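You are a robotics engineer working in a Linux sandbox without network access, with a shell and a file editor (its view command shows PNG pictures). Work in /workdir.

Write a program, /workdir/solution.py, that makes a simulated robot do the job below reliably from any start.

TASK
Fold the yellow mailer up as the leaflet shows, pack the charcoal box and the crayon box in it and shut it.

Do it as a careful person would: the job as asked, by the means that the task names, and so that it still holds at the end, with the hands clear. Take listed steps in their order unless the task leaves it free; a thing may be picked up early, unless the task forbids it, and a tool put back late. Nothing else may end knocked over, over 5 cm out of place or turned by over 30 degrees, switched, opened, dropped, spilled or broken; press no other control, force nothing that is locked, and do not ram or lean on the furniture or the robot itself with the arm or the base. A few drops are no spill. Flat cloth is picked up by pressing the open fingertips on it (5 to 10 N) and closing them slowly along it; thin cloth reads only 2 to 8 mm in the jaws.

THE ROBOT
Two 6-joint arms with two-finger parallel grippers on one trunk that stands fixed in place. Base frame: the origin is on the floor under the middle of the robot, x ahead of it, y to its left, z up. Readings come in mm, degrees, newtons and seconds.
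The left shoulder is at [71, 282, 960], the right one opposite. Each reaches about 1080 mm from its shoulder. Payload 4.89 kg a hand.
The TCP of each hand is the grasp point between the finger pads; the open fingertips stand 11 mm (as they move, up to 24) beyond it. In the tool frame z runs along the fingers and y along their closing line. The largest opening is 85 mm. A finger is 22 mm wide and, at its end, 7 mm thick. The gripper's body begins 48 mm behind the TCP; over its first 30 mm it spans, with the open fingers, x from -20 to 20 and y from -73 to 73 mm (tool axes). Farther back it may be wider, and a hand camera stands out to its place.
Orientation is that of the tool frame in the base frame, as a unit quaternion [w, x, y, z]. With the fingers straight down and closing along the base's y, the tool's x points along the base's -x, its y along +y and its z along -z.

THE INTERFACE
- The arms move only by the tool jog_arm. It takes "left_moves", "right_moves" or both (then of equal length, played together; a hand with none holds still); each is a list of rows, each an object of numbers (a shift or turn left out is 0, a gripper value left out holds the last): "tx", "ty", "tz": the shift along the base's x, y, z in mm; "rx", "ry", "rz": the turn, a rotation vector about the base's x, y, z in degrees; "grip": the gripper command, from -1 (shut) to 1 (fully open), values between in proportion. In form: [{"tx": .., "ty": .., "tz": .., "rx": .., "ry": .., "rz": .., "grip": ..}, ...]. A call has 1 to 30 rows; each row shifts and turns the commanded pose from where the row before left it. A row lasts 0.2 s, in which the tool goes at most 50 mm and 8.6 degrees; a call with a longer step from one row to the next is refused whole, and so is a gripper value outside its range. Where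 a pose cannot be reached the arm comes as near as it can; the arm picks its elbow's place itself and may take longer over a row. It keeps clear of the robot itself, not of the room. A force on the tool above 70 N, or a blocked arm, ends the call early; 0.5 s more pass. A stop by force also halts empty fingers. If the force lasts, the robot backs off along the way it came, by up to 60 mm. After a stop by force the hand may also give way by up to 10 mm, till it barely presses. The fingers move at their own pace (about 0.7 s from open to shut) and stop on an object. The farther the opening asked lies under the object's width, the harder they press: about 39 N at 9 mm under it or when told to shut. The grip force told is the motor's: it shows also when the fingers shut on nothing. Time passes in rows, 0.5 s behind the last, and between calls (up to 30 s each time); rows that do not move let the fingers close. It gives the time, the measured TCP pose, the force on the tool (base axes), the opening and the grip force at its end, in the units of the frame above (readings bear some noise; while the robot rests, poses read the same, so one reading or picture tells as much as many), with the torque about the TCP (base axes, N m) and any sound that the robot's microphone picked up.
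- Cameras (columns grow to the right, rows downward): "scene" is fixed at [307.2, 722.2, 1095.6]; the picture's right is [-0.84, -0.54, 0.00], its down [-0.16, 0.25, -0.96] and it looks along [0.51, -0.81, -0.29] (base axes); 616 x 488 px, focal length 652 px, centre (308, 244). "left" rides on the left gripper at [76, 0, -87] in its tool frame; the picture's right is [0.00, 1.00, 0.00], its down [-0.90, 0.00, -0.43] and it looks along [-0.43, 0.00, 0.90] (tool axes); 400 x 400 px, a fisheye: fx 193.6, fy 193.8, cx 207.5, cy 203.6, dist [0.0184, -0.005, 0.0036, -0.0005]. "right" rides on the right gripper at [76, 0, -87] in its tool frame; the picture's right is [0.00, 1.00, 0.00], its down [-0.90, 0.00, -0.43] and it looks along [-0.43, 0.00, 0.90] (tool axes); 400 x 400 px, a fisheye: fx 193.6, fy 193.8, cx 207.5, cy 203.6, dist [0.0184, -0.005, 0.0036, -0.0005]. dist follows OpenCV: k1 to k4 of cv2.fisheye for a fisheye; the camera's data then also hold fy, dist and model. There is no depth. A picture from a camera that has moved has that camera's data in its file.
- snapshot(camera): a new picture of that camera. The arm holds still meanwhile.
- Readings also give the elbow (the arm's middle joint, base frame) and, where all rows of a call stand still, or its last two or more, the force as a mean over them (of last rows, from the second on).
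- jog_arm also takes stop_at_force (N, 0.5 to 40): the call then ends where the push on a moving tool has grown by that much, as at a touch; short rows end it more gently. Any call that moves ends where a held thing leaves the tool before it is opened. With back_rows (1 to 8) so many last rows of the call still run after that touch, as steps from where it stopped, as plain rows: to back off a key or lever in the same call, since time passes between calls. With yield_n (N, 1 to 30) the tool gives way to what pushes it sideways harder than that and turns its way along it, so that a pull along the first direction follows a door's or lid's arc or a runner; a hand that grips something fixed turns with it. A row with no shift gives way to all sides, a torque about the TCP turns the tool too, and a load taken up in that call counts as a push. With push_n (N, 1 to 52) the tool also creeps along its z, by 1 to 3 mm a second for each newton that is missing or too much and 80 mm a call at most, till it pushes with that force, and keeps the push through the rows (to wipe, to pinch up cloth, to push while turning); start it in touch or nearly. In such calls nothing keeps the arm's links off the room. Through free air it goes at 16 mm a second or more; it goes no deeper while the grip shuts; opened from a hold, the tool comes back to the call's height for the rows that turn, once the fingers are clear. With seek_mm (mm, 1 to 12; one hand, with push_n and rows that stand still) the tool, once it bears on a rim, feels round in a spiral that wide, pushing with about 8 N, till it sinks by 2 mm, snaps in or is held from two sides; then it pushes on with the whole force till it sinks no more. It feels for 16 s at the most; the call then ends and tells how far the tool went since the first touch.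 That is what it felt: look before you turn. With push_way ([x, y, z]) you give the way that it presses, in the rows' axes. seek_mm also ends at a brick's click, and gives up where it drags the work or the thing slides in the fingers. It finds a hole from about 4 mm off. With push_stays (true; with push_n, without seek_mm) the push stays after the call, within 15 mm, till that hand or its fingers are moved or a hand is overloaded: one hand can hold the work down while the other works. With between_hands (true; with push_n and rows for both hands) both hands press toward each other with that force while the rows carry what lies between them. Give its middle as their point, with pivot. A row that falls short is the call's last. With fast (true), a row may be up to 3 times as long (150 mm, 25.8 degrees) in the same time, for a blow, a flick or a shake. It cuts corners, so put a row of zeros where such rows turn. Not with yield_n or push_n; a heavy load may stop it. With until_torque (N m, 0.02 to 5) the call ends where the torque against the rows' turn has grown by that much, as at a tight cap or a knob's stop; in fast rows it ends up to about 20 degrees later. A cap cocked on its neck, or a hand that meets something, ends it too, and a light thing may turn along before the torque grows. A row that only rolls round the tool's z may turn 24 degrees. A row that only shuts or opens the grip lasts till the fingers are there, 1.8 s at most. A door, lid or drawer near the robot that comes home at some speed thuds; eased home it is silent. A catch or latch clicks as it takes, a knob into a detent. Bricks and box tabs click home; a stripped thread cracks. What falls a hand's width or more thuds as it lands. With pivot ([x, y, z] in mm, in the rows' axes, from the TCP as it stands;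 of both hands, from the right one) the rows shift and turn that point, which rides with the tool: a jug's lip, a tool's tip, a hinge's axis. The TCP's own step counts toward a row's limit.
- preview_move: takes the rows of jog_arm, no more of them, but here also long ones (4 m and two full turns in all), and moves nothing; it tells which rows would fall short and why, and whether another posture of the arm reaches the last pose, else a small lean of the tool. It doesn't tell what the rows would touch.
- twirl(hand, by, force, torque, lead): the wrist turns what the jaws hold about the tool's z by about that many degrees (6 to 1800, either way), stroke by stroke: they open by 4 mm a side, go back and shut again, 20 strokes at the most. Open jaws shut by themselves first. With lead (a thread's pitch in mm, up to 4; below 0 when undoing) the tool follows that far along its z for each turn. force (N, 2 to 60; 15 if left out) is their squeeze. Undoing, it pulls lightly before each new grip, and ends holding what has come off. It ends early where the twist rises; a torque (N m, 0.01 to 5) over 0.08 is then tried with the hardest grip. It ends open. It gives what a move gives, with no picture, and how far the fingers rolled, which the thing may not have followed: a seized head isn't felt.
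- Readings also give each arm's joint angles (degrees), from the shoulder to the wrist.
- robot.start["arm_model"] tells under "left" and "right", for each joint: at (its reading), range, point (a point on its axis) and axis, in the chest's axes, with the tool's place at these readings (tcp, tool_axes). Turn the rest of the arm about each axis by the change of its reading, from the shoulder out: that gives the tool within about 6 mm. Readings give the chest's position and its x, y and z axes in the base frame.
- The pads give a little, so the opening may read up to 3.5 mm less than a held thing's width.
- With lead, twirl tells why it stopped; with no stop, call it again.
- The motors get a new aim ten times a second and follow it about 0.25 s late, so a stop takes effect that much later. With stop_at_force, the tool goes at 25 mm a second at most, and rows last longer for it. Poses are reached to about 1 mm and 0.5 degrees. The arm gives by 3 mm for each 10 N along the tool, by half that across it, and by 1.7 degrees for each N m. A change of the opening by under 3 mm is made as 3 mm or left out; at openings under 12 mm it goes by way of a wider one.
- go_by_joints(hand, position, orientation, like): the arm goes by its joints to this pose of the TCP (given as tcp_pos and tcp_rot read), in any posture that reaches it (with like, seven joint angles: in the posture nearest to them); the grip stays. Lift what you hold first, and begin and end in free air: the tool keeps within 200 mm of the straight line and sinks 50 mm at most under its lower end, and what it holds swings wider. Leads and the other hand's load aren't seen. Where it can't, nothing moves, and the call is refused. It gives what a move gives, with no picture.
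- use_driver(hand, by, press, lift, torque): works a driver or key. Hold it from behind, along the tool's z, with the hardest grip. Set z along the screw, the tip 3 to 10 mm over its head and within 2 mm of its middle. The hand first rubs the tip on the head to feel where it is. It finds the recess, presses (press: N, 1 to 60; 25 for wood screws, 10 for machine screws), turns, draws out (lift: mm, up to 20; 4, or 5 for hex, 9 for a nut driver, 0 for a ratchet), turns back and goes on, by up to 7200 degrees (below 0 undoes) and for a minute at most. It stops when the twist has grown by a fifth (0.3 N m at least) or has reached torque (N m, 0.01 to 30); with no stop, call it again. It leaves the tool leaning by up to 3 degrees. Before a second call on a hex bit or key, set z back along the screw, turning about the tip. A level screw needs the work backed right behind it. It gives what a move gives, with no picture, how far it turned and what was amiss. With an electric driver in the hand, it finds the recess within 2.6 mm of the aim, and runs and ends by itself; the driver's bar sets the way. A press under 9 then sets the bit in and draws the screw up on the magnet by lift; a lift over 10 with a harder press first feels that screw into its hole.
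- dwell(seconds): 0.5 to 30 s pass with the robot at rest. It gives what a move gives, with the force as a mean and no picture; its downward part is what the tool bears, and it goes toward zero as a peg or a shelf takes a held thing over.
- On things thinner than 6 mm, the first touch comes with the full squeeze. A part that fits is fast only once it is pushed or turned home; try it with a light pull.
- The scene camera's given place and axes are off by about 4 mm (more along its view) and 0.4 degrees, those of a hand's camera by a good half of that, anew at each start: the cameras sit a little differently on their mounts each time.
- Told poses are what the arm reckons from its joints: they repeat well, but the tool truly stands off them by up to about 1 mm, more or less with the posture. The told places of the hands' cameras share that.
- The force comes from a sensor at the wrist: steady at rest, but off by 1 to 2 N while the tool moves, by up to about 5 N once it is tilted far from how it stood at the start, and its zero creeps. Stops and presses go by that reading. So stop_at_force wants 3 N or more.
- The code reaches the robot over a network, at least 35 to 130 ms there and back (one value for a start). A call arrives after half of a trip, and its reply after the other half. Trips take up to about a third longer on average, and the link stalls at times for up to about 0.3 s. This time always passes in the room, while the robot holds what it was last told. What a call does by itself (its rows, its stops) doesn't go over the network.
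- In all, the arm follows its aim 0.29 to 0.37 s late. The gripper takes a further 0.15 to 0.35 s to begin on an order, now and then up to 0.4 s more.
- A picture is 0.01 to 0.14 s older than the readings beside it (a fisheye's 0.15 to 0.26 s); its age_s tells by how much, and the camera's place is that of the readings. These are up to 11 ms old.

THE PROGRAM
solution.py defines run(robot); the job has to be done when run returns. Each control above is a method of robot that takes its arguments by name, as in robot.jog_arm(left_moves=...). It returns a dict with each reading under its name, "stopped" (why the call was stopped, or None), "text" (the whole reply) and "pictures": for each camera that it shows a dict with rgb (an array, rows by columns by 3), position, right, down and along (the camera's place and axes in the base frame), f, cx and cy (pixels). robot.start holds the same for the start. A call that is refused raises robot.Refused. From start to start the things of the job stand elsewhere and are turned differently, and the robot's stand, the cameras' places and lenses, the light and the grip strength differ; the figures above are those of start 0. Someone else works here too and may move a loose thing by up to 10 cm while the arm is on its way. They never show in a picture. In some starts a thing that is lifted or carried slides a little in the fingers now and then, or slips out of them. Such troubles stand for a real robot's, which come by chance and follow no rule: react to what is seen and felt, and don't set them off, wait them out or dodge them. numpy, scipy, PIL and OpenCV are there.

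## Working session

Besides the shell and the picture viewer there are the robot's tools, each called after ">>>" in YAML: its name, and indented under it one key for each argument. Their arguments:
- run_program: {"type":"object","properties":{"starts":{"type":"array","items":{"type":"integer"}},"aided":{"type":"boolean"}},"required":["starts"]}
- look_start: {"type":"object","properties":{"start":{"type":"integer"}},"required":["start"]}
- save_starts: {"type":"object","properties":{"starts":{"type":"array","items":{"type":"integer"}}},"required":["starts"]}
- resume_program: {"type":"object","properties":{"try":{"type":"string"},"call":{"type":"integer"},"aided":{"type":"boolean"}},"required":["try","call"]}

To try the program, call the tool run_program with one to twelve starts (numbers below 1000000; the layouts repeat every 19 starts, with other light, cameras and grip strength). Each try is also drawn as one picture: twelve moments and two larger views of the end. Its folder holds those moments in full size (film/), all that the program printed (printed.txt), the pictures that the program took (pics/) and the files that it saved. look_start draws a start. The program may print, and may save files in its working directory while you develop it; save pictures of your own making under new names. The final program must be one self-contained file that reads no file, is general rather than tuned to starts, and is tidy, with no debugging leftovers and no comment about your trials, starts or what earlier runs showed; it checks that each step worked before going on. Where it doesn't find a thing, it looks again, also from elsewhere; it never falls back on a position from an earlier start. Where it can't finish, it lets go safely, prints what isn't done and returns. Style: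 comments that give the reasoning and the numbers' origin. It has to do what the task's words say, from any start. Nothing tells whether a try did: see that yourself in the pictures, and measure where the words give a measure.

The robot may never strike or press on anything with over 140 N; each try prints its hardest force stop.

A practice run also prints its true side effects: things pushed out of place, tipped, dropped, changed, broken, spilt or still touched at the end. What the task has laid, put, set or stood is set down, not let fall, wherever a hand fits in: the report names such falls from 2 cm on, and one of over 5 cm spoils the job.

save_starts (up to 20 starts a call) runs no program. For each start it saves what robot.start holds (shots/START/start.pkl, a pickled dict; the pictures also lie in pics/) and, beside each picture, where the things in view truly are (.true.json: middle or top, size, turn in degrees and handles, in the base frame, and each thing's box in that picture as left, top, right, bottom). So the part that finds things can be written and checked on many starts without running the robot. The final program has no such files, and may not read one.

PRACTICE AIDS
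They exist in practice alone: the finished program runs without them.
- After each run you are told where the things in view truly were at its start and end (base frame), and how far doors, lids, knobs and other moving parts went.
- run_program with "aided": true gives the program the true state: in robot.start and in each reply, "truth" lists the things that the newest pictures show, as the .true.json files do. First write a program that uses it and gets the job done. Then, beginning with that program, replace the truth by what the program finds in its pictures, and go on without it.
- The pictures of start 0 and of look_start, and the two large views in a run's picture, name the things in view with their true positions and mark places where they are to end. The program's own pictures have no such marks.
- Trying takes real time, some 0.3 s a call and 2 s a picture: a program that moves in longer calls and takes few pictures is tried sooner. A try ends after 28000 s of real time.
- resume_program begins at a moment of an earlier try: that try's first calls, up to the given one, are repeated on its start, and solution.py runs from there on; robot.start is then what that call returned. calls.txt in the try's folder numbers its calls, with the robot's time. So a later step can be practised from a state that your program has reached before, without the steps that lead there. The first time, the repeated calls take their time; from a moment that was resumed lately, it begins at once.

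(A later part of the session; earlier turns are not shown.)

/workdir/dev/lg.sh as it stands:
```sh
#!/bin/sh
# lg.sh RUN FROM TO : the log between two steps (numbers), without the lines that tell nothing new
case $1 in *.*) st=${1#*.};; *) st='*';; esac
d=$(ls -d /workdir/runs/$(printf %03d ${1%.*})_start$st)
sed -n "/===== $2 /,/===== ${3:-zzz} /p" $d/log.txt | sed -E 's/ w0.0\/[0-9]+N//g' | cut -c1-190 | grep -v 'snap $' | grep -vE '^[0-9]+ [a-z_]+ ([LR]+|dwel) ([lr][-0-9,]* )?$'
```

```bash
cd /workdir && sed -n 314,436p src/d_job.py; cat dev/hook.py
```

```text
        for more in (1, 1.25, 1.5):
            arms.adopt(s)
            zero = arms.force(s)
            # The edge is only 3 mm high, so the table's true height is felt first.
            arms.move(s, pad(length + 6, -2), speed=4, rest=3)
            floor = -2 + np.clip((arms.force(s) - zero)[2] / arms.STIFFNESS - .3, 0, 3)
            arms.move(s, pad(length + 6, floor), pad(length - 2, floor), speed=4)
            start = [pad((length - 2) * cos(a), floor + length * sin(a)) for a in (0, 0, 0, 0, 0, 0, 2, 4, 6, 9, 12, 15)]
            arms.push_along(s, start, -out, push * more + zero @ out)
            if (arms.force(s) - zero) @ out > 3:       # the edge is still on the pad
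                break
            arms.move(s, pad(length + 8, 35), pad(length + 6, 8), rest=2)
        else:
            raise Slipped('a flap could not be lifted off the table')
        # The arm is softer downward than sideways, so the arc narrows to keep up the push.
        off = arms.aim[s][0] - pad(0, 0)[0]
        r, first = np.hypot(off @ out, off[2]), np.degrees(np.arctan2(off[2], off @ out))
        arms.move(s, *(pad(*(r - (a - first) / 20) * ray(a)) for a in np.linspace(first, 48, 12)), speed=7, rest=2)
        arms.shift(s, out * 20 + Z * 6, rest=1)
        arms.adopt(s)

    def get_under(self, s, crease, out, length, camera, push, height):
        """Bring the outer pad's tip (7 mm thick) low before a flap whose edge is now at that height."""
        if height < 10:
            self.lift_edge(s, crease, out, length, camera, push)
        else:
            self.arms.travel(s, pad_pose(crease + out * (length + 20) + Z * 130, out, camera, 22))
        self.arms.move(s, scoop_pose(crease, out, camera, length + 20, 24, lean=22),
                       pad_pose(crease + out * (length + 12) + Z * 5.5, out, camera, 45))

    def pinch_wing(self):
        """Take the lid's right wing by its faces, folded up by 50 degrees. Gives the hand's pose."""
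        arms, M = self.arms, self.M
        crease = M.at(79.8, 176, 0)
        under = partial(scoop_pose, crease, M.U, -M.V)

        def on_wing(width):        # skewed in the wing's plane, which keeps the wrist from its dead point
            p, R, _ = under(18, 50, 0, 40)
            return about(under(18, 50, width, 40), p + R[:, 2] * tip_reach(0), M.way(-sin(50), 0, cos(50)), 15)
        R = M.tool((sin(35), 0, -cos(35)), (1, 0, 0))
        self.hold(LEFT, M.at(-10, 176, CARD), R, 0, (-10, 0, 0), 30, place(M.at(-10, 176, 130), R, 0))
        self.get_under(RIGHT, crease, M.U, 51.3, -M.V, 10, 51.3 * sin(self.angle('right lid wing')))
        arms.move(RIGHT, under(40, 9), under(38, 20, 70, 40), under(34, 35, 55, 40), under(28, 50, 40, 40),
                  *map(on_wing, (40, 20, 3, 0)), speed=8, rest=4)
        if arms.width(RIGHT) < 1.5:
            raise Slipped("the lid's wing is not between the pads")
        arms.let_up(LEFT)
        arms.move(LEFT, backed(arms.aim[LEFT], 40, 40))
        return on_wing(0)

    def raise_lid(self, pinch):
        """Swing the lid and the back wall up by the pinched wing, and leave the wing flat again."""
        arms, M = self.arms, self.M
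        raised = [about(pinch, M.at(0, 54, 1.5), M.U, a) for a in range(4, 89, 4)]
        arms.move(RIGHT, *raised, speed=10)
        # Bent forward, the wing would catch the side wall later; bent back to -20 degrees it rests flat.
        wing = partial(about, raised[-1], M.at(79.8, 54, 1.5), M.way(0, cos(88), sin(88)))
        arms.move(RIGHT, *map(wing, range(5, 71, 5)), speed=10, rest=5)
        arms.move(RIGHT, wing(50), turn=5)
        arms.grip(RIGHT, 30)
        arms.move(RIGHT, backed(arms.aim[RIGHT], 70))

    def back_wall(self):
        """The back wall has no free edge. It is raised by the lid beyond it, then pushed over from behind."""
        arms, M = self.arms, self.M
        pinch = self.pinch_wing() if self.angle('back wall') < 25 else None
        R = M.tool((0, sin(48), -cos(48)), (0, -1, 0))             # leaning so far that the lid swings past upright
        self.hold(LEFT, M.at(0, -40, CARD), R, 85, (10, 0, 0), 32, place(M.at(0, -40, 100), R, 85))
        if pinch:
            self.raise_lid(pinch)
        R = M.tool((-.78, -.45, -.43), (0, -.8, .6))

        def behind(a, u=55):
            return place(M.at(u, *(54, 1.5) + 50 * ray(a) + 12 * ray(a - 90)), R, 0)
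        arms.travel(RIGHT, *(place(M.at(u, 130, h), R, 0) for u, h in ((200, 90), (170, 19), (55, 19))))
        # The wall's ears meet the side flaps at 140 degrees. Held there, it comes to rest at about 82.
        arms.move(RIGHT, *map(behind, (35, 45, 60, 75, 90, 100, 110, 120, 130, 138, 146, 153)), speed=9)
        arms.wait(7)
        arms.move(RIGHT, *map(behind, (140, 120, 100, 80, 60)), behind(50, 170), speed=15)
        arms.shift(RIGHT, M.way(60, 0, 100))
        arms.let_up(LEFT)
        arms.move(LEFT, backed(arms.aim[LEFT], 40, 60))
        arms.travel(LEFT, self.perch(LEFT))

    def back_wall_stands(self):
        guesses = (82, 0, 3), (40, 0, 3), (0, 0, 17)
        return self.look([RIGHT], ('back wall', 'lid', 'right lid wing'), guesses)[0] > 68

    def front_wall(self):
        arms, M = self.arms, self.M
        if LEFT not in arms.pressing:      # well back on the base, where the wall doesn't reach at 140 degrees
            R = M.tool((sin(30) * cos(14), sin(14), -cos(30) * cos(14)), (0, -1, 0))
            self.hold(LEFT, M.at(-25, 25, CARD), R, 0, (0, -6 * np.sign(R[2, 1]), 0), 30,
                      place(M.at(-40, -10, 110), R, 0), place(M.at(-25, 20, 40), R, 0))
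        crease = M.at(40, -54, 0)

        def under(a, r=47):        # the jaws narrow as they come over the base, to stay off the back wall
            return scoop_pose(crease, -M.V, M.U, r, a, np.interp(a, (90, 120), (85, 40)))
        # This long crease takes 3.5 N at the edge, and the pads' friction is 0.5: 14 N is twice the need.
        self.get_under(RIGHT, crease, -M.V, 60.6, M.U, 14, 60.6 * sin(self.angle('front wall')))
        arms.move(RIGHT, under(7, 52), *map(under, range(20, 151, 10)), speed=8)
        arms.wait(7)
        arms.move(RIGHT, *map(under, range(140, 39, -20)), speed=12)
        arms.move(RIGHT, backed(arms.aim[RIGHT], 40, 80))

    def front_wall_stands(self):
        return self.look([RIGHT], ['front wall'], ([82], [15]))[0] > 68

    # -------- the ears

    def sweeper(self, s, a, twist):
        """Axes for sweep: the hand leans outward by 45 degrees and swings a little with the flap."""
        psi = np.interp(a, (0, 90, 150), twist)
        return self.M.tool((-s * cos(psi), sin(psi), -1), (0, -1, 0))

    def sweep(self, s, finger, top, back):
        """Push a flap round its upright crease to top degrees with the shut fingertips, and let it spring back."""
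        arms = self.arms
        start = finger(-10, 40, 6)
        arms.travel(s, backed(start, back), backed(start, 40), start)
        arms.move(s, *map(finger, (*range(0, top - 5, 15), top)), speed=9)
        arms.wait(4)
        arms.move(s, *map(finger, (top - 15, 120, 100, 80, 65)), backed(finger(65), back), speed=20)


# ======== development hook (not part of the final program) ========
import pickle, sys, time, traceback
np.set_printoptions(precision=1, suppress=True, linewidth=200)
SHORT={'front wall':'F','back wall':'B','lid':'lid','tuck flap':'tuck'}
for sd,k in(('left','L'),('right','R')):
    for n,a in(('front ear','fe'),('back ear','be'),('outer wall','o'),('wall top','t'),('inner wall','i'),('lid wing','w')): SHORT[sd+' '+n]=k+a
class Spy:
    def __init__(s,robot,n):
        s.r=robot; s.start=robot.start; s.Refused=robot.Refused; s.n=n; s.T={}; s.said={}; s.out=open('log.txt','w'); s.job=None; s.views=[]; s.see(robot.start)
    def see(s,rep):
        for t in rep.get('truth') or []: s.T[t['name'].replace('yellow mailer ','')]=dict(t,n=s.n)
    def where(s):
        f=sys._getframe(3); o=[]
        while f:
            if isinstance(f.f_locals.get('self'),Job) and f.f_code.co_name[0] not in'<_': o.append(f.f_code.co_name)
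            f=f.f_back
        return o[0] if o else ''
    def call(s,name,kw):
        rep=getattr(s.r,name)(**kw); s.n+=1; s.see(rep)
        now={SHORT[k]:str(round(t['now'])) for k,t in s.T.items() if k in SHORT}
        m=s.T.get('yellow mailer')
        if m: now['@']="%d,%d,%d"%(*m['centre'][:2],m['yaw'])+(f",t{m['tilt']}" if m['tilt'] else '')
        for b in BOXES:
            if b in s.T: now[b[:2]]="%d,%d,%d,%d"%(*s.T[b]['centre'],s.T[b]['yaw'])+(f",t{s.T[b]['tilt']}" if s.T[b]['tilt'] else '')
        for sd,k in(('left','L'),('right','R')):
            a=[s.T.get(sd+' '+n,{}).get('now') for n in('outer wall','wall top','inner wall')]
            if None not in a and sum(a)>235:
                q=(90.8,1.5)+61*ray(a[0])+6.7*ray(a[0]+a[1])+62.5*ray(sum(a)); now[k+'tab']='%.0f,%.1f'%tuple(q)
        new=' '.join(f'{k}={v}' for k,v in sorted(now.items()) if s.said.get(k)!=v); s.said=now
        o=[str(s.n),s.where()]
        if name=='jog_arm':
            hs=[h for h in('left','right') if h+'_moves' in kw]; o.append(''.join(h[0].upper() for h in hs))
            for h in hs:
                if rep[h+'_finger_force']>1.5: o.append('w%.1f/%.0fN'%(rep[h+'_width'],rep[h+'_finger_force']))
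        else: o.append(name[:4])
        if name!='snapshot':
            R=rot(Z,-90)
            for h in('left','right'):
                f=R.T@np.array(rep[h+'_ft_force'])
                if abs(f).max()>2.5: o.append(h[0]+','.join(str(int(round(x))) for x in f))
        o.append(new)
        if rep.get('heard'): o.append('HEARD '+str(rep['heard']))
        if rep.get('stopped'): o.append('STOP '+rep['stopped'][:90])
        if name=='jog_arm':
            o+=['TEXT '+l[:110] for l in rep['text'].split('\n')[1:] if any(k in l for k in('short','reach','limit'))]
        s.say(*o); return rep
    def say(s,*o): s.out.write(' '.join(map(str,o))+'\n'); s.out.flush()
    def jog_arm(s,**kw): return s.call('jog_arm',kw)
    def snapshot(s,**kw): return s.call('snapshot',kw)
    def dwell(s,**kw): return s.call('dwell',kw)
SPY=None
_fit=fit
def fit(views,thing,state,spread):
    out=_fit(views,thing,state,spread); x,share=out; T=SPY.T; t=T.get('yellow mailer' if thing=='mailer' else thing)
    o=['   FIT',thing[:6],'%.2f'%share,'%.1f,%.1f,%.1f'%(x['x'],x['y'],x['yaw'])]
    if t: o.append('err %.1f,%.1f,%.1f'%(x['x']-t['centre'][0],x['y']-t['centre'][1],wrap(x['yaw']-t['yaw'],360 if thing=='mailer' else 180)))
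    for k in spread:
        if k in SHORT and (spread[k]>5 or (k in T and abs(x[k]-T[k]['now'])>5)): o.append('%s=%.0f'%(SHORT[k],x[k])+('(%+.0f)'%(x[k]-T[k]['now']) if k in T else ''))
    if (LEFT,0) in spread: o.append(np.array([x[s,i] for s in HAND for i in range(6)]).round(2).tolist())
    SPY.say(*o)
    for v in views:
        if not hasattr(v,'png'): v.png=cv2.imencode('.png',v.shot['rgb'])[1]
    SPY.views.append(dict(n=SPY.n,thing=thing,before=dict(state),after=dict(x),spread=spread,share=share,truth=dict(T),step=SPY.step,
        views=[dict(shot={**v.shot,'rgb':v.png},hand=v.hand,poses=v.poses) for v in views]))
    return out
_init=View.__init__
def _keep(self,shot,hand,poses): _init(self,shot,hand,poses); self.poses=poses
View.__init__=_keep
_go=Arms.go
def _split(self,paths,speed=40,turn=8,rest=0,**how):
    how.update(speed=speed,turn=turn)
    f=sys._getframe(1); names=[]
    while f: names.append(f.f_code.co_name); f=f.f_back
    n=len(next(iter(paths.values())))
    if not(set(SPLIT)&set(names[:3])) or n>9 or 'travel' in names[:3] or names[0]=='go': return _go(self,paths,rest=rest,**how)
    for i in range(n): r=_go(self,{s:p[i:i+1] for s,p in paths.items()},rest=rest if i==n-1 else 0,**how)
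    return r
Arms.go=_split
class Halt(BaseException): pass
_run=run
def run(robot):
    global SPY
    saved=pickle.loads(bytes.fromhex(RESUME)) if RESUME else None
    SPY=Spy(robot,saved['n'] if saved else 0); SPY.step=-1; marks={}; t0=time.time(); tries={}
    insist,find_all=Job.insist,Job.find_all
    def _find_all(job):
        if saved: job.__dict__.update(saved['job']); job.arms.__dict__.update(saved['arms'])
        else: find_all(job)
    def _insist(job,words,act,check):
        SPY.step+=1; k=SPY.step
        if saved and k<saved['step']: return
        marks[k]=pickle.dumps(dict(n=SPY.n,step=k,job={k:v for k,v in job.__dict__.items() if k!='arms'},arms={k:v for k,v in job.arms.__dict__.items() if k not in('robot','reading')}))
        SPY.say('=====',k,words,SPY.n)
        if k==STOP_AT: raise Halt
        def _act():
            tries[k]=tries.get(k,0)+1
            if tries[k]>1: SPY.say('--- AGAIN',words)
            try: act()
            except Setback as e: SPY.say('--- SETBACK',e); raise
        insist(job,words,_act,check)
    Job.insist,Job.find_all=_insist,_find_all
    try: _run(SPY)
    except Halt: pass
    except Exception: SPY.say(traceback.format_exc()); print(traceback.format_exc()[-600:])
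    finally:
        Job.insist,Job.find_all=insist,find_all; pickle.dump(marks,open('marks.pkl','wb')); pickle.dump(SPY.views,open('fits.pkl','wb'))
        print('calls',SPY.n,'real %.0fs'%(time.time()-t0),'step',SPY.step,'again',{k:n for k,n in tries.items() if n>1})
```

```bash
cd /workdir && dev/lg.sh 34.14 7 | head -90; echo; dev/lg.sh 33 7 10 | head -90
```

```text
===== 7 raise the left side 148
150 nudge L r1,-5,25 F=91
151 nudge L r2,-5,25 @=652,5,-88 F=82
153 nudge L r1,-5,25 B=89
154 nudge L r1,-5,25 B=81
156 lift_edge L l-1,0,6 r1,-4,25 
157 lift_edge L l-5,0,1 r1,-4,25 
158 lift_edge L l-7,1,0 r1,-4,25 Li=7 Lt=7
159 lift_edge L l-4,0,2 r1,-4,25 Li=40 Lt=14
160 lift_edge L r1,-4,25 Li=15 Lt=-1
162 raise_side L l-1,-3,-2 r1,-4,25 Li=26 Lo=62 Lt=7
163 raise_side L r1,-4,25 Li=17 Lt=1
   FIT mailer 0.93 652.5,3.8,272.2 err 0.5,-1.2,0.2 Lo=26(-36) Lt=3(+1) Li=19(+2)
===== 8 roll in the left wall 167
168 roll_side L r1,-4,26 Lo=28
169 roll_side L r1,-4,25 Li=22 Lo=71 Lt=5
170 roll_side L w18.7/6N l-1,-4,11 r1,-2,24 B=82 Lbe=90 Lfe=90 Li=70 Lo=90 Lt=70
171 roll_side L w33.2/2N r2,-3,25 Li=82 Lt=72 Ltab=57,8.7
172 roll_side L w24.4/3N l-4,1,0 r1,-3,24 Li=92 Lt=71 Ltab=66,4.9
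173 roll_side L w21.1/3N l-4,1,-3 r2,-4,25 Li=95 Ltab=69,4.0
174 roll_side L w17.6/2N r4,-4,25 @=652,4,-88 Lbe=89 Lfe=89 Li=103 Lo=89 Lt=66 Ltab=73,4.0 STOP stopped in row 4 (left hand): the held thing left the tool; the commanded pose is now the 
176 roll_side L w12.1/2N l-1,-1,-4 r3,-4,25 Lbe=90 Lfe=90 Li=110 Lo=90 Ltab=81,2.8
177 roll_side L r3,-3,25 Li=113 Lt=65 Ltab=83,2.9 STOP stopped in row 4 (left hand): the held thing left the tool; the commanded pose is now the 
179 roll_side L w9.2/13N r3,-3,25 Li=115 Ltab=85,2.8
180 roll_side L w9.2/26N l-1,0,4 r3,-3,25 
181 roll_side L w9.2/26N l-2,-1,11 r3,-3,25 
182 roll_side L w9.2/26N l-2,-3,18 r3,-2,24 
183 roll_side L r3,-3,25 Lbe=89 Lfe=89 Li=102 Lo=89 Lt=62 Ltab=68,5.8
184 roll_side L r4,-3,25 B=81 Lbe=88 Lfe=88 Li=68 Lo=51 Lt=40
   FIT mailer 0.88 653.2,2.4,272.6 err 1.2,-1.6,0.6 Lo=53(+2) Lt=39(-1) Li=68(-0)
--- AGAIN roll in the left wall
191 roll_side L w13.2/2N l-3,-6,12 r3,-2,24 B=82 Lbe=104 Lfe=100 Lo=60 Lt=48
192 roll_side L l2,3,8 r1,-2,26 B=84 F=84 Lbe=116 Lfe=111 Li=75 Lo=66 Lt=42 lid=-1
193 roll_side L w86.5/2N l0,1,8 r1,-2,26 Lbe=109 Lfe=105 Lo=63
194 roll_side L w85.1/2N l1,0,7 r1,-2,26 Lbe=105 Lfe=101 Lo=61
195 roll_side L w84.5/3N l2,0,7 r1,-3,26 Lbe=101 Lfe=97 Li=76 Lo=60
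196 roll_side L w83.6/3N l2,1,7 r1,-3,27 Lbe=97 Lfe=93 Lo=58
197 roll_side L w82.1/4N l2,2,8 r1,-2,26 Lbe=94 Lfe=89 Lo=56
198 roll_side L w81.6/5N l1,1,8 r1,-2,27 Lbe=93
199 roll_side L w83.2/3N l0,3,8 r1,-2,26 
200 roll_side L w85.6/2N l1,2,8 r0,-2,27 Lbe=94 Lfe=90
201 roll_side L l0,2,8 r1,-2,26 F=85 Lbe=95 Lfe=91 Lo=57
202 roll_side L l1,-2,6 r1,-2,26 B=85 Lbe=94 Lfe=90 Li=77 Lo=56
203 roll_side L r2,0,24 B=81 F=82 Lbe=89 Lfe=89 Li=68 Lo=51 Lt=40 STOP stopped in row 3 (left hand): the held thing left the tool; the commanded pose is now the 
   FIT mailer 0.83 653.5,2.7,272.6 err 1.5,-1.3,0.6 Lo=52(+1) Lt=39(-1) Li=69(+1)
--- AGAIN roll in the left wall
211 roll_side L w13.2/2N l-2,-4,12 r2,0,24 @=653,4,-88 B=82 Lbe=105 Lfe=100 Li=67 Lo=61 Lt=49
212 roll_side L l1,1,8 r2,-1,26 B=85 F=85 Lbe=114 Lfe=107 Li=76 Lo=65 Lt=41
213 roll_side L w86.5/2N l1,1,8 r2,0,26 B=84 F=84 Lbe=108 Lfe=101 Lo=62
214 roll_side L w85.1/2N l1,2,8 r2,-1,26 Lbe=105 Lfe=98 Lo=61
215 roll_side L w84.7/2N l1,1,7 r2,-1,26 Lbe=100 Lfe=93 Lo=59
216 roll_side L w84.5/2N l1,1,7 r2,-1,26 F=85 Lbe=97 Lfe=90 Li=77 Lo=58
217 roll_side L w84.5/2N l2,1,7 r1,0,26 Lbe=95 Lfe=88 Lo=57
218 roll_side L w84.0/2N l1,1,7 r2,0,26 Lo=56
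219 roll_side L w85.6/5N l0,2,8 r2,-1,26 Lo=57
220 roll_side L w87.1/4N l0,2,9 r2,-1,26 Lbe=96 Lfe=89
221 roll_side L w87.1/2N l1,2,11 r1,-1,26 @=652,4,-88
222 roll_side L l1,1,7 r1,-1,26 B=85 F=86 Lbe=97 Lfe=90 Lo=58 Lt=42
223 roll_side L r2,-1,27 @=653,4,-88 B=81 F=82 Lbe=89 Lfe=89 Li=68 Lo=51 Lt=40 STOP stopped in row 3 (left hand): the held thing left the tool; the commanded pose is now the 
   FIT mailer 0.85 653.7,2.4,272.8 err 0.7,-1.6,0.8 Lfe=84(-5) Lo=52(+1) Lt=38(-2) Li=69(+0)
--- AGAIN roll in the left wall
231 roll_side L w13.2/2N l-2,-5,10 r2,0,24 B=82 Lbe=106 Lfe=103 Li=70 Lo=59 Lt=46
232 roll_side L l1,2,7 r2,0,26 B=85 F=85 Lbe=117 Lfe=113 Li=76 Lo=63 Lt=42
233 roll_side L l1,3,8 r2,-1,26 B=84 F=84 Lbe=110 Lfe=106 Lo=60
234 roll_side L w85.1/2N l1,1,7 r2,0,26 Lbe=106 Lfe=102 Lo=58
235 roll_side L w84.5/3N l1,1,8 r2,-1,26 Lbe=102 Lfe=97 Lo=56
236 roll_side L w83.2/3N l1,1,8 r2,0,26 Lbe=98 Lfe=93 Lo=55
237 roll_side L w82.1/4N l1,0,8 r2,-1,26 Lbe=94 Lfe=90 Li=77 Lo=53
238 roll_side L w81.6/5N l1,0,8 r2,-1,26 Lbe=93 Lfe=89
239 roll_side L w83.2/3N l1,3,8 r2,0,26 F=85 Lbe=94 Lfe=90
240 roll_side L w85.1/2N l0,3,7 r2,-1,26 Lbe=95 Lfe=91
241 roll_side L w87.1/2N l1,0,9 r2,0,26 
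242 roll_side L w82.5/3N l0,-2,7 r2,0,26 B=85
243 roll_side L r2,-1,26 B=81 F=82 Lbe=89 Lfe=89 Li=68 Lo=51 Lt=40 STOP stopped in row 3 (left hand): the held thing left the tool; the commanded pose is now the 
   FIT mailer 0.87 653.7,2.5,272.7 err 0.7,-1.5,0.7 Lfe=84(-5) Lo=52(+1) Lt=39(-1) Li=70(+1)
250 withdraw R @=651,4,-88
```

```bash
cd /workdir && sed -n '/===== 8 /,$p' runs/033_start1/log.txt | cut -c1-170 | grep -v 'snap $' | head -120; echo; dev/lg.sh 34.17 8 | head -24
```

```text
===== 8 roll in the left wall 191
192 roll_side L l-2,3,0 r1,-3,25 Lo=27
193 roll_side L l-3,1,0 r1,-2,25 Li=23 Lo=70 Lt=5
194 roll_side L w20.0/7N l-1,5,3 r2,-2,25 B=82 Li=69 Lo=88 Lt=75
195 roll_side L w31.8/2N l-2,0,3 r2,-2,25 Lbe=91 Lfe=89 Li=75 Lo=89 Lt=79 Ltab=57,7.8
196 roll_side L w23.3/3N l-3,-1,1 r2,-2,25 Lfe=90 Li=84 Lo=90 Lt=80 Ltab=67,3.7
197 roll_side L w20.7/3N r1,-2,25 Li=87 Ltab=70,3.1
198 roll_side L w17.8/5N r2,-2,25 Lbe=90 Li=94 Lo=89 Lt=76 Ltab=74,2.7
199 roll_side L w12.6/5N l-3,1,1 r2,-2,25 Li=107 Lo=90 Lt=69 Ltab=80,2.5
200 roll_side L w9.6/4N l-2,4,-4 r2,-2,25 Li=110 Lt=70 Ltab=85,2.3
201 roll_side L w9.6/9N l-2,3,-3 r2,-2,25 
202 roll_side L w9.2/20N r2,-2,25 
203 roll_side L w9.2/20N l-3,2,8 r2,-2,25 
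204 roll_side L w9.2/19N l-2,-2,14 r2,-1,24 
205 roll_side L r2,-2,25 Lbe=89 Lfe=89 Li=100 Lo=89 Lt=63 Ltab=67,6.2
206 roll_side L r3,-2,25 B=81 Lbe=88 Li=65 Lo=51 Lt=45
   FIT mailer 0.88 650.0,-2.8,272.3 err 1.0,-0.8,0.3 Lfe=83(-6) Lo=51(-0) Lt=37(-8) Li=70(+5)
--- AGAIN roll in the left wall
213 roll_side L l-3,2,4 r2,-2,25 B=82 Lbe=101 Lfe=94 Lo=57 Lt=52 STOP stopped in row 16 (left hand): the held thing left the tool; the commanded pose is now the
214 roll_side L w11.8/4N l-3,5,13 r2,-1,24 F=84 Lbe=92 Lfe=85 Li=67 Lo=53 Lt=50
215 roll_side L l0,5,11 r2,-2,25 B=87 F=87 Lbe=122 Lfe=113 Li=70 Lo=65 Lt=47 lid=-1
216 roll_side L l1,4,10 r2,-2,25 B=86 F=86 Lbe=109 Lfe=102 Li=71 Lo=62
217 roll_side L w87.7/2N l2,3,9 r2,-2,25 Lbe=100 Lfe=92 Lo=61
218 roll_side L w87.3/3N l3,2,8 r2,-2,25 Lbe=95 Lfe=87 Lo=60
```

```bash
cd /workdir && cut -c1-170 runs/033_start1/log.txt | grep -v 'snap $' | head -130; ls runs/033_start1 runs/034_start14
```

```text
===== first_side 144
145 nudge L w0.0/17N r2,-4,26 @=649,4,-88 B=74 F=78 Lbe=91 Lfe=89 Li=0 Lo=0 Lt=0 Lw=0 Rbe=88 Rfe=87 Ro=0 Rt=0 Rw=3 ch=691,387,748,-1 cr=688,-379,748,0 lid=0
146 nudge L w0.0/12N r3,-4,25 F=92
147 nudge L w0.0/17N r3,-4,26 F=82 Ri=0
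148 nudge L w0.0/17N l4,3,3 r1,-3,25 
149 nudge L w0.0/17N l4,3,3 r1,-3,25 B=88
150 nudge L w0.0/17N l4,3,3 r1,-3,25 B=83
151 lift_edge L r1,-3,25 
152 lift_edge L l-1,0,5 r1,-3,25 B=82
153 lift_edge L l-4,0,2 r1,-3,25 
154 lift_edge L l-7,0,1 r1,-2,26 Li=7 Lt=7
155 lift_edge L l-5,1,4 r1,-3,25 @=649,3,-88 Li=39 Lt=14
156 lift_edge L r1,-2,25 Li=15 Lt=-1
157 lift_edge L l3,2,2 r2,-3,26 
158 raise_side L r1,-3,25 Li=26 Lo=61 Lt=7
159 raise_side L r1,-2,25 Li=17 Lt=1
160 look L r1,-2,25 @=649,4,-88
162 look L r1,-2,25 
   FIT mailer 0.88 650.6,2.7,272.2 err 1.6,-1.3,0.2 F=82(-1) B=82(-0) lid=1(+1) Lo=25(-36) Lt=11(+10) Li=12(-5)
164 roll_side L w0.0/17N r1,-2,25 Lo=28
165 roll_side L w0.0/17N r1,-2,25 
166 roll_side L w0.0/17N r1,-2,25 Lo=34
167 roll_side L w0.0/17N r1,-3,25 Li=18 Lo=53 Lt=2
168 roll_side L w0.0/17N r1,-2,25 Li=22 Lo=71 Lt=5
169 roll_side L r1,-2,25 Lbe=97 Lfe=97 Li=26 Lo=91 Lt=8
170 roll_side L l1,2,8 r1,-2,24 Lbe=102 Lfe=101 Li=36 Lo=92 Lt=15
171 roll_side L l2,2,8 r1,-2,25 Lbe=96 Lfe=95 Li=40 Lo=91 Lt=36
172 roll_side L w25.3/3N l1,1,8 r1,-2,24 Lbe=91 Lfe=89 Li=38 Lo=89 Lt=64
173 roll_side L w20.0/3N l1,1,9 r1,-2,25 B=83 F=83 Lbe=90 Li=44 Lt=85
174 roll_side L l0,1,6 r1,-2,25 Lfe=90 Li=50 Lt=89
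175 roll_side L l-1,0,4 r1,-2,24 B=84 F=84 Li=59 Lt=90 Ltab=52.0,9.8
176 roll_side L l-2,1,3 r1,-2,25 Li=62 Ltab=55.3,7.6
177 roll_side L w25.3/4N l-4,2,1 r1,-3,25 Lbe=91 Lfe=91 Li=71 Ltab=64.2,3.5
178 roll_side L w23.1/6N r1,-3,25 Lbe=90 Lfe=90 Li=74 Ltab=66.6,2.9
179 roll_side L w19.1/4N l-1,2,-4 r1,-3,25 B=83 F=83 Lbe=89 Lfe=89 Li=89 Lt=80 Ltab=71.7,2.8
180 roll_side L r2,-3,25 @=649,3,-88 B=82 F=82 Lbe=90 Lfe=90 Li=109 Lo=90 Lt=69 Ltab=83.2,2.4 STOP stopped in row 4 (left hand): the held thing left the tool; the command
181 roll_side L r1,-2,25 
182 roll_side L r2,-2,25 
183 roll_side L w9.7/6N l-3,-1,0 r2,-2,25 Lt=71 Ltab=84.6,2.2
184 roll_side L w9.2/12N l-3,-2,6 r1,-2,25 Ltab=84.6,2.1
185 roll_side L w9.2/12N l-4,-4,12 r1,-2,24 Li=108 Lt=72 Ltab=84.6,2.0
186 roll_side L w9.7/12N l-4,-5,14 r1,-1,24 Li=104 Lt=76 Ltab=84.6,1.6
187 roll_side L w9.7/13N r2,-2,25 B=83
188 roll_side L r1,-2,25 F=83 Lbe=89 Lfe=89 Ltab=83.4,1.7
189 roll_side L r1,-1,25 
190 seat L w0.0/18N r1,-2,25 
191 seat L w0.0/18N r1,-2,25 
192 seat L w0.0/12N l1,-1,7 r1,-2,25 Li=102 Lt=78 Ltab=83.4,1.5
193 seat L w0.0/12N l1,-2,12 r1,-2,24 Li=99 Lt=80 Ltab=83.3,1.2
194 seat L w0.0/12N l0,-4,19 r1,-1,25 B=88 F=88 Lbe=90 Lfe=90 Li=96 Lt=84 Ltab=84.6,0.7 HEARD click, click
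195 seat L w0.0/18N r2,-2,25 Li=95 Ltab=83.3,0.7
196 roll_side L w0.0/18N r1,-2,26 
197 look L r1,-2,25 
199 look L r1,-2,25 
200 look snap @=650,3,-88
   FIT mailer 0.73 650.6,2.8,272.3 err 0.6,-0.2,0.3 F=89(+1) B=85(-3) lid=4(+5) Lbe=72(-17) Lo=87(-2) Lt=81(-3) Li=107(+12)
201 leave R w0.0/18N @=649,3,-88
202 leave R w0.0/18N tuck=0
203 leave R 
204 look R 
206 look R 
   FIT mailer 0.89 650.8,4.0,271.5 err 1.8,1.0,-0.5 F=88(-0) B=87(-1) lid=1(+1) Lo=93(+4) Rw=2(-1)
===== second_side 207
208 hold L w0.0/18N 
209 hold L w0.0/12N l-2,-6,24 
210 lift_edge R l-2,-6,24 Ltab=83.4,0.7
211 lift_edge R l-2,-6,24 r1,0,5 
212 lift_edge R l-2,-6,24 r6,0,4 
213 lift_edge R l-3,-5,25 r8,1,2 @=649,4,-88 Ri=8 Rt=8
214 lift_edge R l-3,-5,24 r6,-1,4 @=650,4,-88 Ri=39 Rt=14
215 lift_edge R l-3,-5,24 Ri=15 Rt=-1
216 lift_edge R l-2,-5,24 
217 raise_side R l-3,-5,24 Ri=26 Ro=60 Rt=7
218 raise_side R l-2,-4,24 Ri=16 Rt=1
219 look R l-2,-5,24 
221 look R l-2,-4,24 
   FIT mailer 0.86 651.4,5.2,271.6 err 1.4,1.2,-0.4 F=88(-0) B=87(-1) lid=1(+1) Ro=27(-33) Rt=11(+10) Ri=6(-10) Rw=2(-1)
223 roll_side R w0.0/17N l-2,-4,24 
224 roll_side R w0.0/17N l-2,-4,24 Ro=29
225 roll_side R w0.0/17N l-2,-4,24 Ro=34
226 roll_side R w0.0/17N l-2,-4,24 Ri=18 Ro=53 Rt=2
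227 roll_side R w0.0/17N l-2,-4,24 Ri=21 Ro=72 Rt=5
228 roll_side R l-2,-4,24 Rbe=90 Rfe=90 Ri=26 Ro=90 Rt=10
229 roll_side R l-2,-3,24 r1,1,6 Ri=36 Rt=22
230 roll_side R w24.0/2N l-2,-4,24 r0,3,7 Rt=45
231 roll_side R w24.9/3N l-2,-4,24 r0,4,7 Ri=34 Rt=71
232 roll_side R w18.7/3N l-2,-3,24 r0,2,9 Ri=31 Rt=99
233 roll_side R l-2,-3,24 r1,1,6 Ri=40
234 roll_side R l-2,-4,25 r2,0,5 Ri=49 Rtab=50.9,8.5
235 roll_side R l-2,-3,24 r2,-1,3 Ri=53 Rtab=54.4,6.4
236 roll_side R w26.4/3N l-2,-3,24 Ri=61 Rt=98 Rtab=62.4,3.0
237 roll_side R w25.3/10N l-2,-3,24 r-2,3,-2 Rbe=89 Rfe=89 Ri=65 Ro=89 Rt=97 Rtab=64.0,3.0
238 roll_side R w19.1/6N l-2,-4,24 r1,2,-4 Ri=88 Rt=80 Rtab=71.3,2.8
239 roll_side R w14.7/5N l-2,-4,24 r0,2,-6 Ri=101 Rt=72 Rtab=77.3,2.6
240 roll_side R w11.2/4N l-2,-4,24 r3,0,-4 Rbe=90 Rfe=90 Ri=108 Ro=90 Rt=70 Rtab=81.9,2.4
241 roll_side R w9.7/7N l-2,-3,24 r2,1,-6 Ri=109 Rt=71 Rtab=84.5,2.2
242 roll_side R w9.7/12N l-2,-3,24 Rtab=84.6,2.1
243 roll_side R w9.7/12N l-2,-2,23 r4,-3,7 
244 roll_side R w9.7/12N l-2,-2,25 r4,-5,12 Ri=106 Rt=74 Rtab=84.6,1.8
245 roll_side R w9.7/13N l-2,-3,26 r3,2,-4 
246 roll_side R l-1,-2,26 Ri=102 Rt=77 Rtab=83.3,1.5
247 roll_side R l-2,-2,26 Rtab=83.4,1.5
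248 seat R w0.0/18N l-2,-2,26 Rt=78
249 seat R w0.0/18N l-2,-2,26 
250 seat R w0.0/13N l-1,-2,26 r1,0,4 B=89 F=89 Ri=99 Rt=81 Rtab=83.4,1.1 HEARD click, click
251 seat R w0.0/17N l-2,-2,26 
252 roll_side R w0.0/17N l-2,-2,26 
253 look R l-1,-2,26 Ri=98 Rtab=83.3,1.1
255 look R l-1,-2,26 
   FIT mailer 0.80 651.7,6.2,271.3 err 1.7,2.2,-0.7 F=88(-2) B=88(-2) lid=2(+2) Rfe=66(-24) Ro=89(-1) Rt=34(-47) Ri=51(-47) Rw=2(-2)
257 leave L w0.0/18N lid=-1
258 leave L w0.0/18N 
259 leave L 
260 look L 
262 look L 
264 look R 
266 look R 
   FIT mailer 0.80 651.2,5.3,271.6 err 1.2,1.3,-0.4 F=90(+1) B=87(-2) lid=1(+2) Lbe=79(-10) Lo=93(+3) Lt=81(-4) Li=107(+12) Rfe=78(-11) Ro=91(+1) Rw=3(-0)
===== pack_both 267
runs/033_start1:
calls.txt
film
film.png
fits.pkl
log.txt
marks.pkl
pics
printed.txt
solution.py

runs/034_start14:
calls.txt
film
film.png
fits.pkl
log.txt
marks.pkl
pics
printed.txt
solution.py
```

```bash
cd /workdir && cat src/b_see.py
```

```text
# ---------------------------------------------------------------- shapes

def ring(corners, step=7):
    """A flat polygon as points about a step apart, counter-clockwise."""
    c = np.array(corners, float)
    if cv2.contourArea(c.astype(np.float32), True) < 0:
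        c = c[::-1]
    points = np.concatenate([np.linspace(a, b, int(np.linalg.norm(b - a) / step) + 1, endpoint=False)
                             for a, b in zip(c, np.roll(c, -1, 0))])
    return np.c_[points, np.zeros(len(points))]


def mirrored(half, axis):
    """A whole outline from its half on the positive side of u (axis 0) or v (axis 1)."""
    return half + [(-u, v) if axis == 0 else (u, -v) for u, v in half[::-1]]


def blank():
    """The panels of the flat blank, measured from pictures: name -> (the panel it hangs on,
    a point of the crease, the way from the crease over the panel, outline). Parents come first."""
    panels = {
        'base': (None, (0, 0), (1, 0), mirrored([(90.8, -54), (90.8, 54)], 0)),
        'front wall': ('base', (0, -54), (0, -1),
                       mirrored([(87.5, -54), (87.5, -114.6), (10, -114.6), (7, -107.5), (1, -104.6)], 0)),
        'back wall': ('base', (0, 54), (0, 1), mirrored([(87.5, 54), (87.5, 114), (79.8, 115)], 0)),
        'lid': ('back wall', (0, 115), (0, 1), mirrored([(79.8, 115), (79.8, 219.7)], 0)),
        'tuck flap': ('lid', (0, 219.7), (0, 1), mirrored([(74.6, 219.7), (74.6, 257), (69.5, 269.7), (57, 275)], 0)),
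    }
    for s, side in HAND.items():
        def add(name, parent, crease, outline):
            panels[f'{side} {name}'] = (parent, (s * crease, 0), (s, 0), [(s * u, v) for u, v in outline])
        for e, end in END.items():
            add(f'{end} ear', f'{end} wall', 87.5,
                [(u, e * v) for u, v in ((87.5, 57), (137.7, 57), (137.7, 96.3), (112.5, 111.3), (87.5, 112))])
        add('outer wall', 'base', 90.8, mirrored([(90.8, 55.3), (151.8, 55.3)], 1))
        add('wall top', f'{side} outer wall', 151.8, mirrored([(151.8, 53), (158.5, 51.5)], 1))
        add('inner wall', f'{side} wall top', 158.5,
            mirrored([(158.5, 51.5), (218.5, 48.3), (218.5, 38), (221, 36), (221, 19), (218.5, 17)], 1))
        add('lid wing', 'lid', 79.8,
            [(79.8, 117.5), (101.5, 124.8), (116.8, 141), (131.1, 160.5), (131.1, 195), (79.8, 213.3)])
    return {name: (parent, np.array([*point, 0.0]), np.cross([*way, 0], Z), ring(outline))
            for name, (parent, point, way, outline) in panels.items()}


PANELS = blank()
CARD = 3.0                         # thickness; the creases lie in its middle


def frame_of(state):
    return Frame(state['x'], state['y'], state['yaw'])


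def mailer_faces(state, eye):
    """Of each panel the outline of the face that is turned to the eye.
    state holds x, y, yaw and the angle of each crease."""
    F = frame_of(state)
    placed, faces = {None: (F.R, F.at(0, 0, CARD / 2))}, {}
    for name, (parent, point, axis, outline) in PANELS.items():
        R, p = placed[parent]
        if state.get(name):
            fold = rot(axis, state[name])
            R, p = R @ fold, p + R @ (point - fold @ point)
        placed[name] = R, p
        facing = np.sign((eye - p) @ R[:, 2])
        faces[name] = outline @ R.T + p + facing * CARD / 2 * R[:, 2]
    return faces


BOXES = {'crayon box': (85, 48, 17), 'charcoal box': (125, 40, 17)}


def box_shape(name):
    """A function like mailer_faces for a box: its top and four sides. state holds x, y, yaw and h."""
    a, b, c = np.array(BOXES[name]) / (2, 2, 1)
    rings = [ring(mirrored([(a, -b), (a, b)], 0)) + [0, 0, c]]
    for s in (-1, 1):
        rings.append(ring(mirrored([(a, 0), (a, c)], 0))[:, [0, 2, 1]] + [0, s * b, 0])
        rings.append(ring(mirrored([(b, 0), (b, c)], 0))[:, [2, 0, 1]] + [s * a, 0, 0])

    def faces(state, eye):
        F = frame_of(state)
        return {i: points @ F.R.T + F.at(0, 0, state['h']) for i, points in enumerate(rings)}
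    return faces


SHAPES = {'mailer': mailer_faces, **{name: box_shape(name) for name in BOXES}}


# ---------------------------------------------------------------- seeing

def sample(image, pixels):
    pixels = pixels.astype(np.float32)
    return cv2.remap(image, pixels[..., 0], pixels[..., 1], cv2.INTER_LINEAR)


def hand_parts(width):
    """Blocks (x, y, z ranges in tool axes) that hold what a hand's own camera sees of it, and the rest."""
    w, tip = width / 2, tip_reach(width)
    fingers = [part for s in (-1, 1) for part in (
        ((-13, 13), (s * (w - 2), s * (w + 16)), (tip - 42, tip + 2)),
        ((-21, 21), (s * w / 3, s * (45 + w * .7)), (-70, tip - 36)))]
    return fingers + [((-30, 30), (-40, 40), (-75, -46))], [
        ((-55, 42), (-66, 66), (-125, -45)), ((40, 102), (-25, 25), (-125, -75)), ((-62, 62), (-62, 62), (-260, -125))]


class View:
    """A picture of a hand's fisheye camera, sorted into what looks like each thing."""

    def __init__(self, shot, hand, poses):
        self.shot, self.hand = shot, hand
        self.eye = np.array(shot['position'], float)
        self.axes = np.array([shot['right'], shot['down'], shot['along']], float)
        self.size = shot['rgb'].shape[:2]
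        self.centre = np.array([shot['cx'], shot['cy']]) - .5      # told from the first pixel's corner
        self.free = self.not_hidden(poses)

        # Ratios of the colours don't change with shade. Wood and greys have the same yellowness,
        # the card about 0.7 more and the crayon box's red 0.6 less, under any colour cast.
        r, g, b = np.log(cv2.GaussianBlur(shot['rgb'].astype(np.float32), (0, 0), .6) + 8).transpose(2, 0, 1)
        lit = self.free & (g > np.log(45))
        yellow, warm = 2 * g - r - b, r - b
        plain = np.percentile(yellow[lit], 20)
        yellow -= np.median(yellow[lit & (yellow < plain + .2)])
        # The print of both boxes is black and white, which lacks the wood's warmth. That warmth is
        # taken from round about, since glare pales the wood in places.
        bare = lit & (abs(yellow) < .2)
        usual = np.percentile(warm[bare], 75)
        bare = (bare & (warm > usual / 2)).astype(np.float32)
        wood = (cv2.blur(warm * bare, (81, 81)) + .02 * usual) / (cv2.blur(bare, (81, 81)) + .02)
        grey = np.clip((1 - warm / np.maximum(wood, .2)) / .8, 0, 1)
        red = np.clip(-yellow / .55, 0, 1)
        self.wood = ((abs(yellow) < .2) & (grey < .5)).astype(np.float32)
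        self.red = red
        self.looks = {'mailer': np.clip(yellow / .66, 0, 1), 'charcoal box': grey,
                      'crayon box': np.maximum(grey, red)}

    def not_hidden(self, poses):
        """The pixels inside the lens's circle that no hand covers."""
        free = np.zeros(self.size, np.uint8)
        cv2.circle(free, (round(self.shot['cx']), round(self.shot['cy'])), round(1.08 * self.shot['f']), 1, -1)
        for hand, (p, R, width) in poses.items():
            fingers, body = hand_parts(width)
            for part in fingers + (body if hand != self.hand else []):
                points = np.stack(np.meshgrid(*(np.linspace(*span, 3) for span in part)), -1).reshape(-1, 3) @ R.T + p
                ahead = (points - self.eye) @ self.axes[2] > 0
                if ahead.any():
                    cv2.fillConvexPoly(free, cv2.convexHull(self.project(points[ahead]).astype(np.int32)), 0)
        return free > 0

    def project(self, points, state={}):
        """Pixels of points. state may hold how far this camera truly sits off its told place."""
        mount = np.array([state.get((self.hand, i), 0.0) for i in range(6)])
        q = ((points - self.eye) @ self.axes.T - mount[:3]) @ turned(mount[3:])
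        off = np.hypot(q[..., 0], q[..., 1]) + 1e-9
        t = np.arctan2(off, q[..., 2])
        t = t * (1 + sum(k * t ** (2 * i + 2) for i, k in enumerate(self.shot['dist'])))
        return q[..., :2] * (t / off)[..., None] * (self.shot['f'], self.shot['fy']) + self.centre

    def outlines(self, thing, state):
        faces = SHAPES[thing](state, self.eye)
        pixels = self.project(np.concatenate(list(faces.values())), state)
        return dict(zip(faces, np.split(pixels, np.cumsum([len(f) for f in faces.values()])[:-1])))

    def covered(self, outlines):
        mask = np.zeros(self.size, np.uint8)
        for points in outlines.values():
            cv2.fillPoly(mask, [np.round(points * 16).astype(np.int32)], 1, shift=4)
        return mask

    def overlap(self, thing, state):
        """Pixels of the shape that look like the thing, less those that don't."""
        return (2 * self.looks[thing][(self.covered(self.outlines(thing, state)) > 0) & self.free] - 1).sum()

    def edges(self, thing, state, reach):
        """Where the shape's silhouette should be seen: the points' numbers, their outward normals, and
        how many pixels farther out the picture's edge lies (NaN where there is none within reach)."""
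        outlines = self.outlines(thing, state)
        normals = []
        for points in outlines.values():
            along = (np.roll(points, -1, 0) - np.roll(points, 1, 0))
            side = np.sign(cv2.contourArea(points.astype(np.float32), True))
            normals.append(side * along[:, ::-1] * (1, -1) / (np.linalg.norm(along, axis=1, keepdims=True) + 1e-9))
        points, normals = np.concatenate(list(outlines.values())), np.concatenate(normals)
        mask, steps = self.covered(outlines).astype(np.float32), np.arange(-reach, reach + .1, .5)

        def across(image, offsets):
            return sample(image, points[:, None] + normals[:, None] * np.array(offsets)[:, None])
        seen = np.flatnonzero((across(mask, (2, 3.5)).max(1) < .2) & (across(mask, (-1.5, -3)).min(1) > .8)
                              & (across(self.free.astype(np.float32), (-3, 0, 3)).min(1) > .99))
        profile = across(self.looks[thing], steps)[seen] - .5
        inner, outer = profile[:, :-1], profile[:, 1:]
        where = np.where((inner > 0) & (outer <= 0), steps[:-1] + .5 * inner / np.maximum(inner - outer, 1e-6), np.inf)
        gap = np.take_along_axis(where, abs(where).argmin(1)[:, None], 1)[:, 0]
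        return seen, normals[seen], np.where(np.isfinite(gap), gap, np.nan)


def climb(views, state, keys, steps):
    """Change keys of the mailer's state by ever smaller steps (mm or degrees) while its overlap grows.
    Each mm or degree must win a pixel a picture, or creases that hardly show would wander."""
    first = state

    def score(trial):
        return sum(view.overlap('mailer', trial) - sum(abs(trial[key] - first[key]) for key in keys) for view in views)
    best = score(state)
    for step in steps if keys else ():
        for _ in range(8):
            trials = [{**state, key: state[key] + change} for key in keys for change in (-step, step)]
            scores = [score(trial) for trial in trials]
            if max(scores) <= best:
                break
            best, state = max(scores), trials[int(np.argmax(scores))]
    return best, state


def fit(views, thing, state, spread):
    """Lay the shape's silhouette on the pictures' edges. spread tells for each free key how far it may
    be off. Gives the new state and the share of the silhouette that fits."""
    keys, state = list(spread), dict(state)
    first = np.array([state.get(key, 0.0) for key in keys], float)
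    values, prior = first.copy(), np.diag([spread[key] ** -2.0 for key in keys])
    for reach in (9, 7, 5, 4, 3, 3):
        state.update(zip(keys, values))
        normal, pull, gaps = prior.copy(), prior @ (first - values), []
        for view in views:
            seen, normals, gap = view.edges(thing, state, reach)

            def pixels(trial):
                return np.concatenate(list(view.outlines(thing, trial).values()))[seen]
            here = pixels(state)
            slope = np.stack([((pixels({**state, key: state[key] + .1}) - here) * normals).sum(1) / .1 for key in keys], 1)
            # Far edges are likelier something else's. Neighbouring points err alike, so each counts half.
            weight = np.nan_to_num(.5 / (1 + (gap / (reach / 3)) ** 2))
            normal += slope.T @ (slope * weight[:, None])
            pull += slope.T @ (weight * np.nan_to_num(gap))
            gaps.append(gap)
        values += np.linalg.solve(normal, pull)
    state.update(zip(keys, values))
    gaps = np.concatenate(gaps)
    return state, np.mean(abs(gaps) < 1.5) if len(gaps) >= 20 else 0.0


def measure(views, state, guesses):
    """The half-folded mailer's state, from the guess at its creases that looks most like the pictures.
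    The first guess is the likely one, so another must be better by 60 pixels a picture."""
    tried = [climb(views, {**state, **guess}, list(guess), (12, 4)) for guess in guesses]
    state = tried[np.argmax([score - 60 * len(views) * (i > 0) for i, (score, _) in enumerate(tried)])][1]
    creases = {name: 8 if name in guesses[0] else 4 for name in PANELS if name in state}
    return fit(views, 'mailer', state, {'x': 4, 'y': 4, 'yaw': 2, **creases})


def relocate(views, state, guesses):
    """Where the half-folded mailer has got to, from pictures of the whole table."""
    tried = [climb(views, {**state, **guess}, ('x', 'y', 'yaw'), (32, 12, 4, 2)) for guess in guesses]
    return max(tried, key=lambda result: result[0])[1]


def search(views, thing, state):
    """Slide a flat thing's outline, turned every way, over a plan of the table. The best place is
    filled with its looks and has wood all round. Gives state at that place."""
    cell, half = 4, 72
    xs, ys = np.arange(400, 1100, cell), np.arange(-700, 700, cell)
    top = CARD if thing == 'mailer' else state['h'] + BOXES[thing][2]
    plan = np.stack([*np.meshgrid(xs, ys), np.full((len(ys), len(xs)), TABLE + top)], -1)
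    inside, around, count = np.zeros((3, len(ys), len(xs)), np.float32)
    for view in views:
        pixels = view.project(plan, state)
        free = sample(view.free.astype(np.float32), pixels) * (700 / np.linalg.norm(plan - view.eye, axis=2)) ** 4
        looks, ground = view.looks[thing], view.wood
        if thing in BOXES:         # both have grey print, so the red tells them apart; they may lie on card
            looks = looks + view.red * (1 if thing == 'crayon box' else -1)
            ground = np.maximum(ground, view.looks['mailer'])
        inside += free * sample(2 * looks - 1, pixels)
        around += free * sample(2 * ground - 1, pixels)
        count += free
    inside, around = inside / (count + .1), around / (count + .1)
    best = -np.inf
    for yaw in range(0, 360 if thing == 'mailer' else 180, 6):
        shape = np.zeros((2 * half + 1,) * 2, np.uint8)
        for points in SHAPES[thing]({'x': 0, 'y': 0, 'h': 0, 'yaw': yaw}, Z * 9999).values():
            cv2.fillPoly(shape, [np.round(points[:, :2] / cell + half).astype(np.int32)], 1)
        rim = cv2.dilate(shape, np.ones((13, 13), np.uint8)) - cv2.dilate(shape, np.ones((5, 5), np.uint8))
        score = sum(cv2.filter2D(image, -1, part / np.float32(part.sum()), borderType=cv2.BORDER_CONSTANT)
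                    for image, part in ((inside, shape), (around, rim)))
        row, column = np.unravel_index(score.argmax(), score.shape)
        if score.max() > best:
            best, state = score.max(), {**state, 'x': xs[column], 'y': ys[row], 'yaw': yaw}
    return state


def locate(views, thing, state):
    """A flat thing's place on the table, and the share of its silhouette that fits there."""
    return fit(views, thing, search(views, thing, state), {'x': 10, 'y': 10, 'yaw': 6})
```

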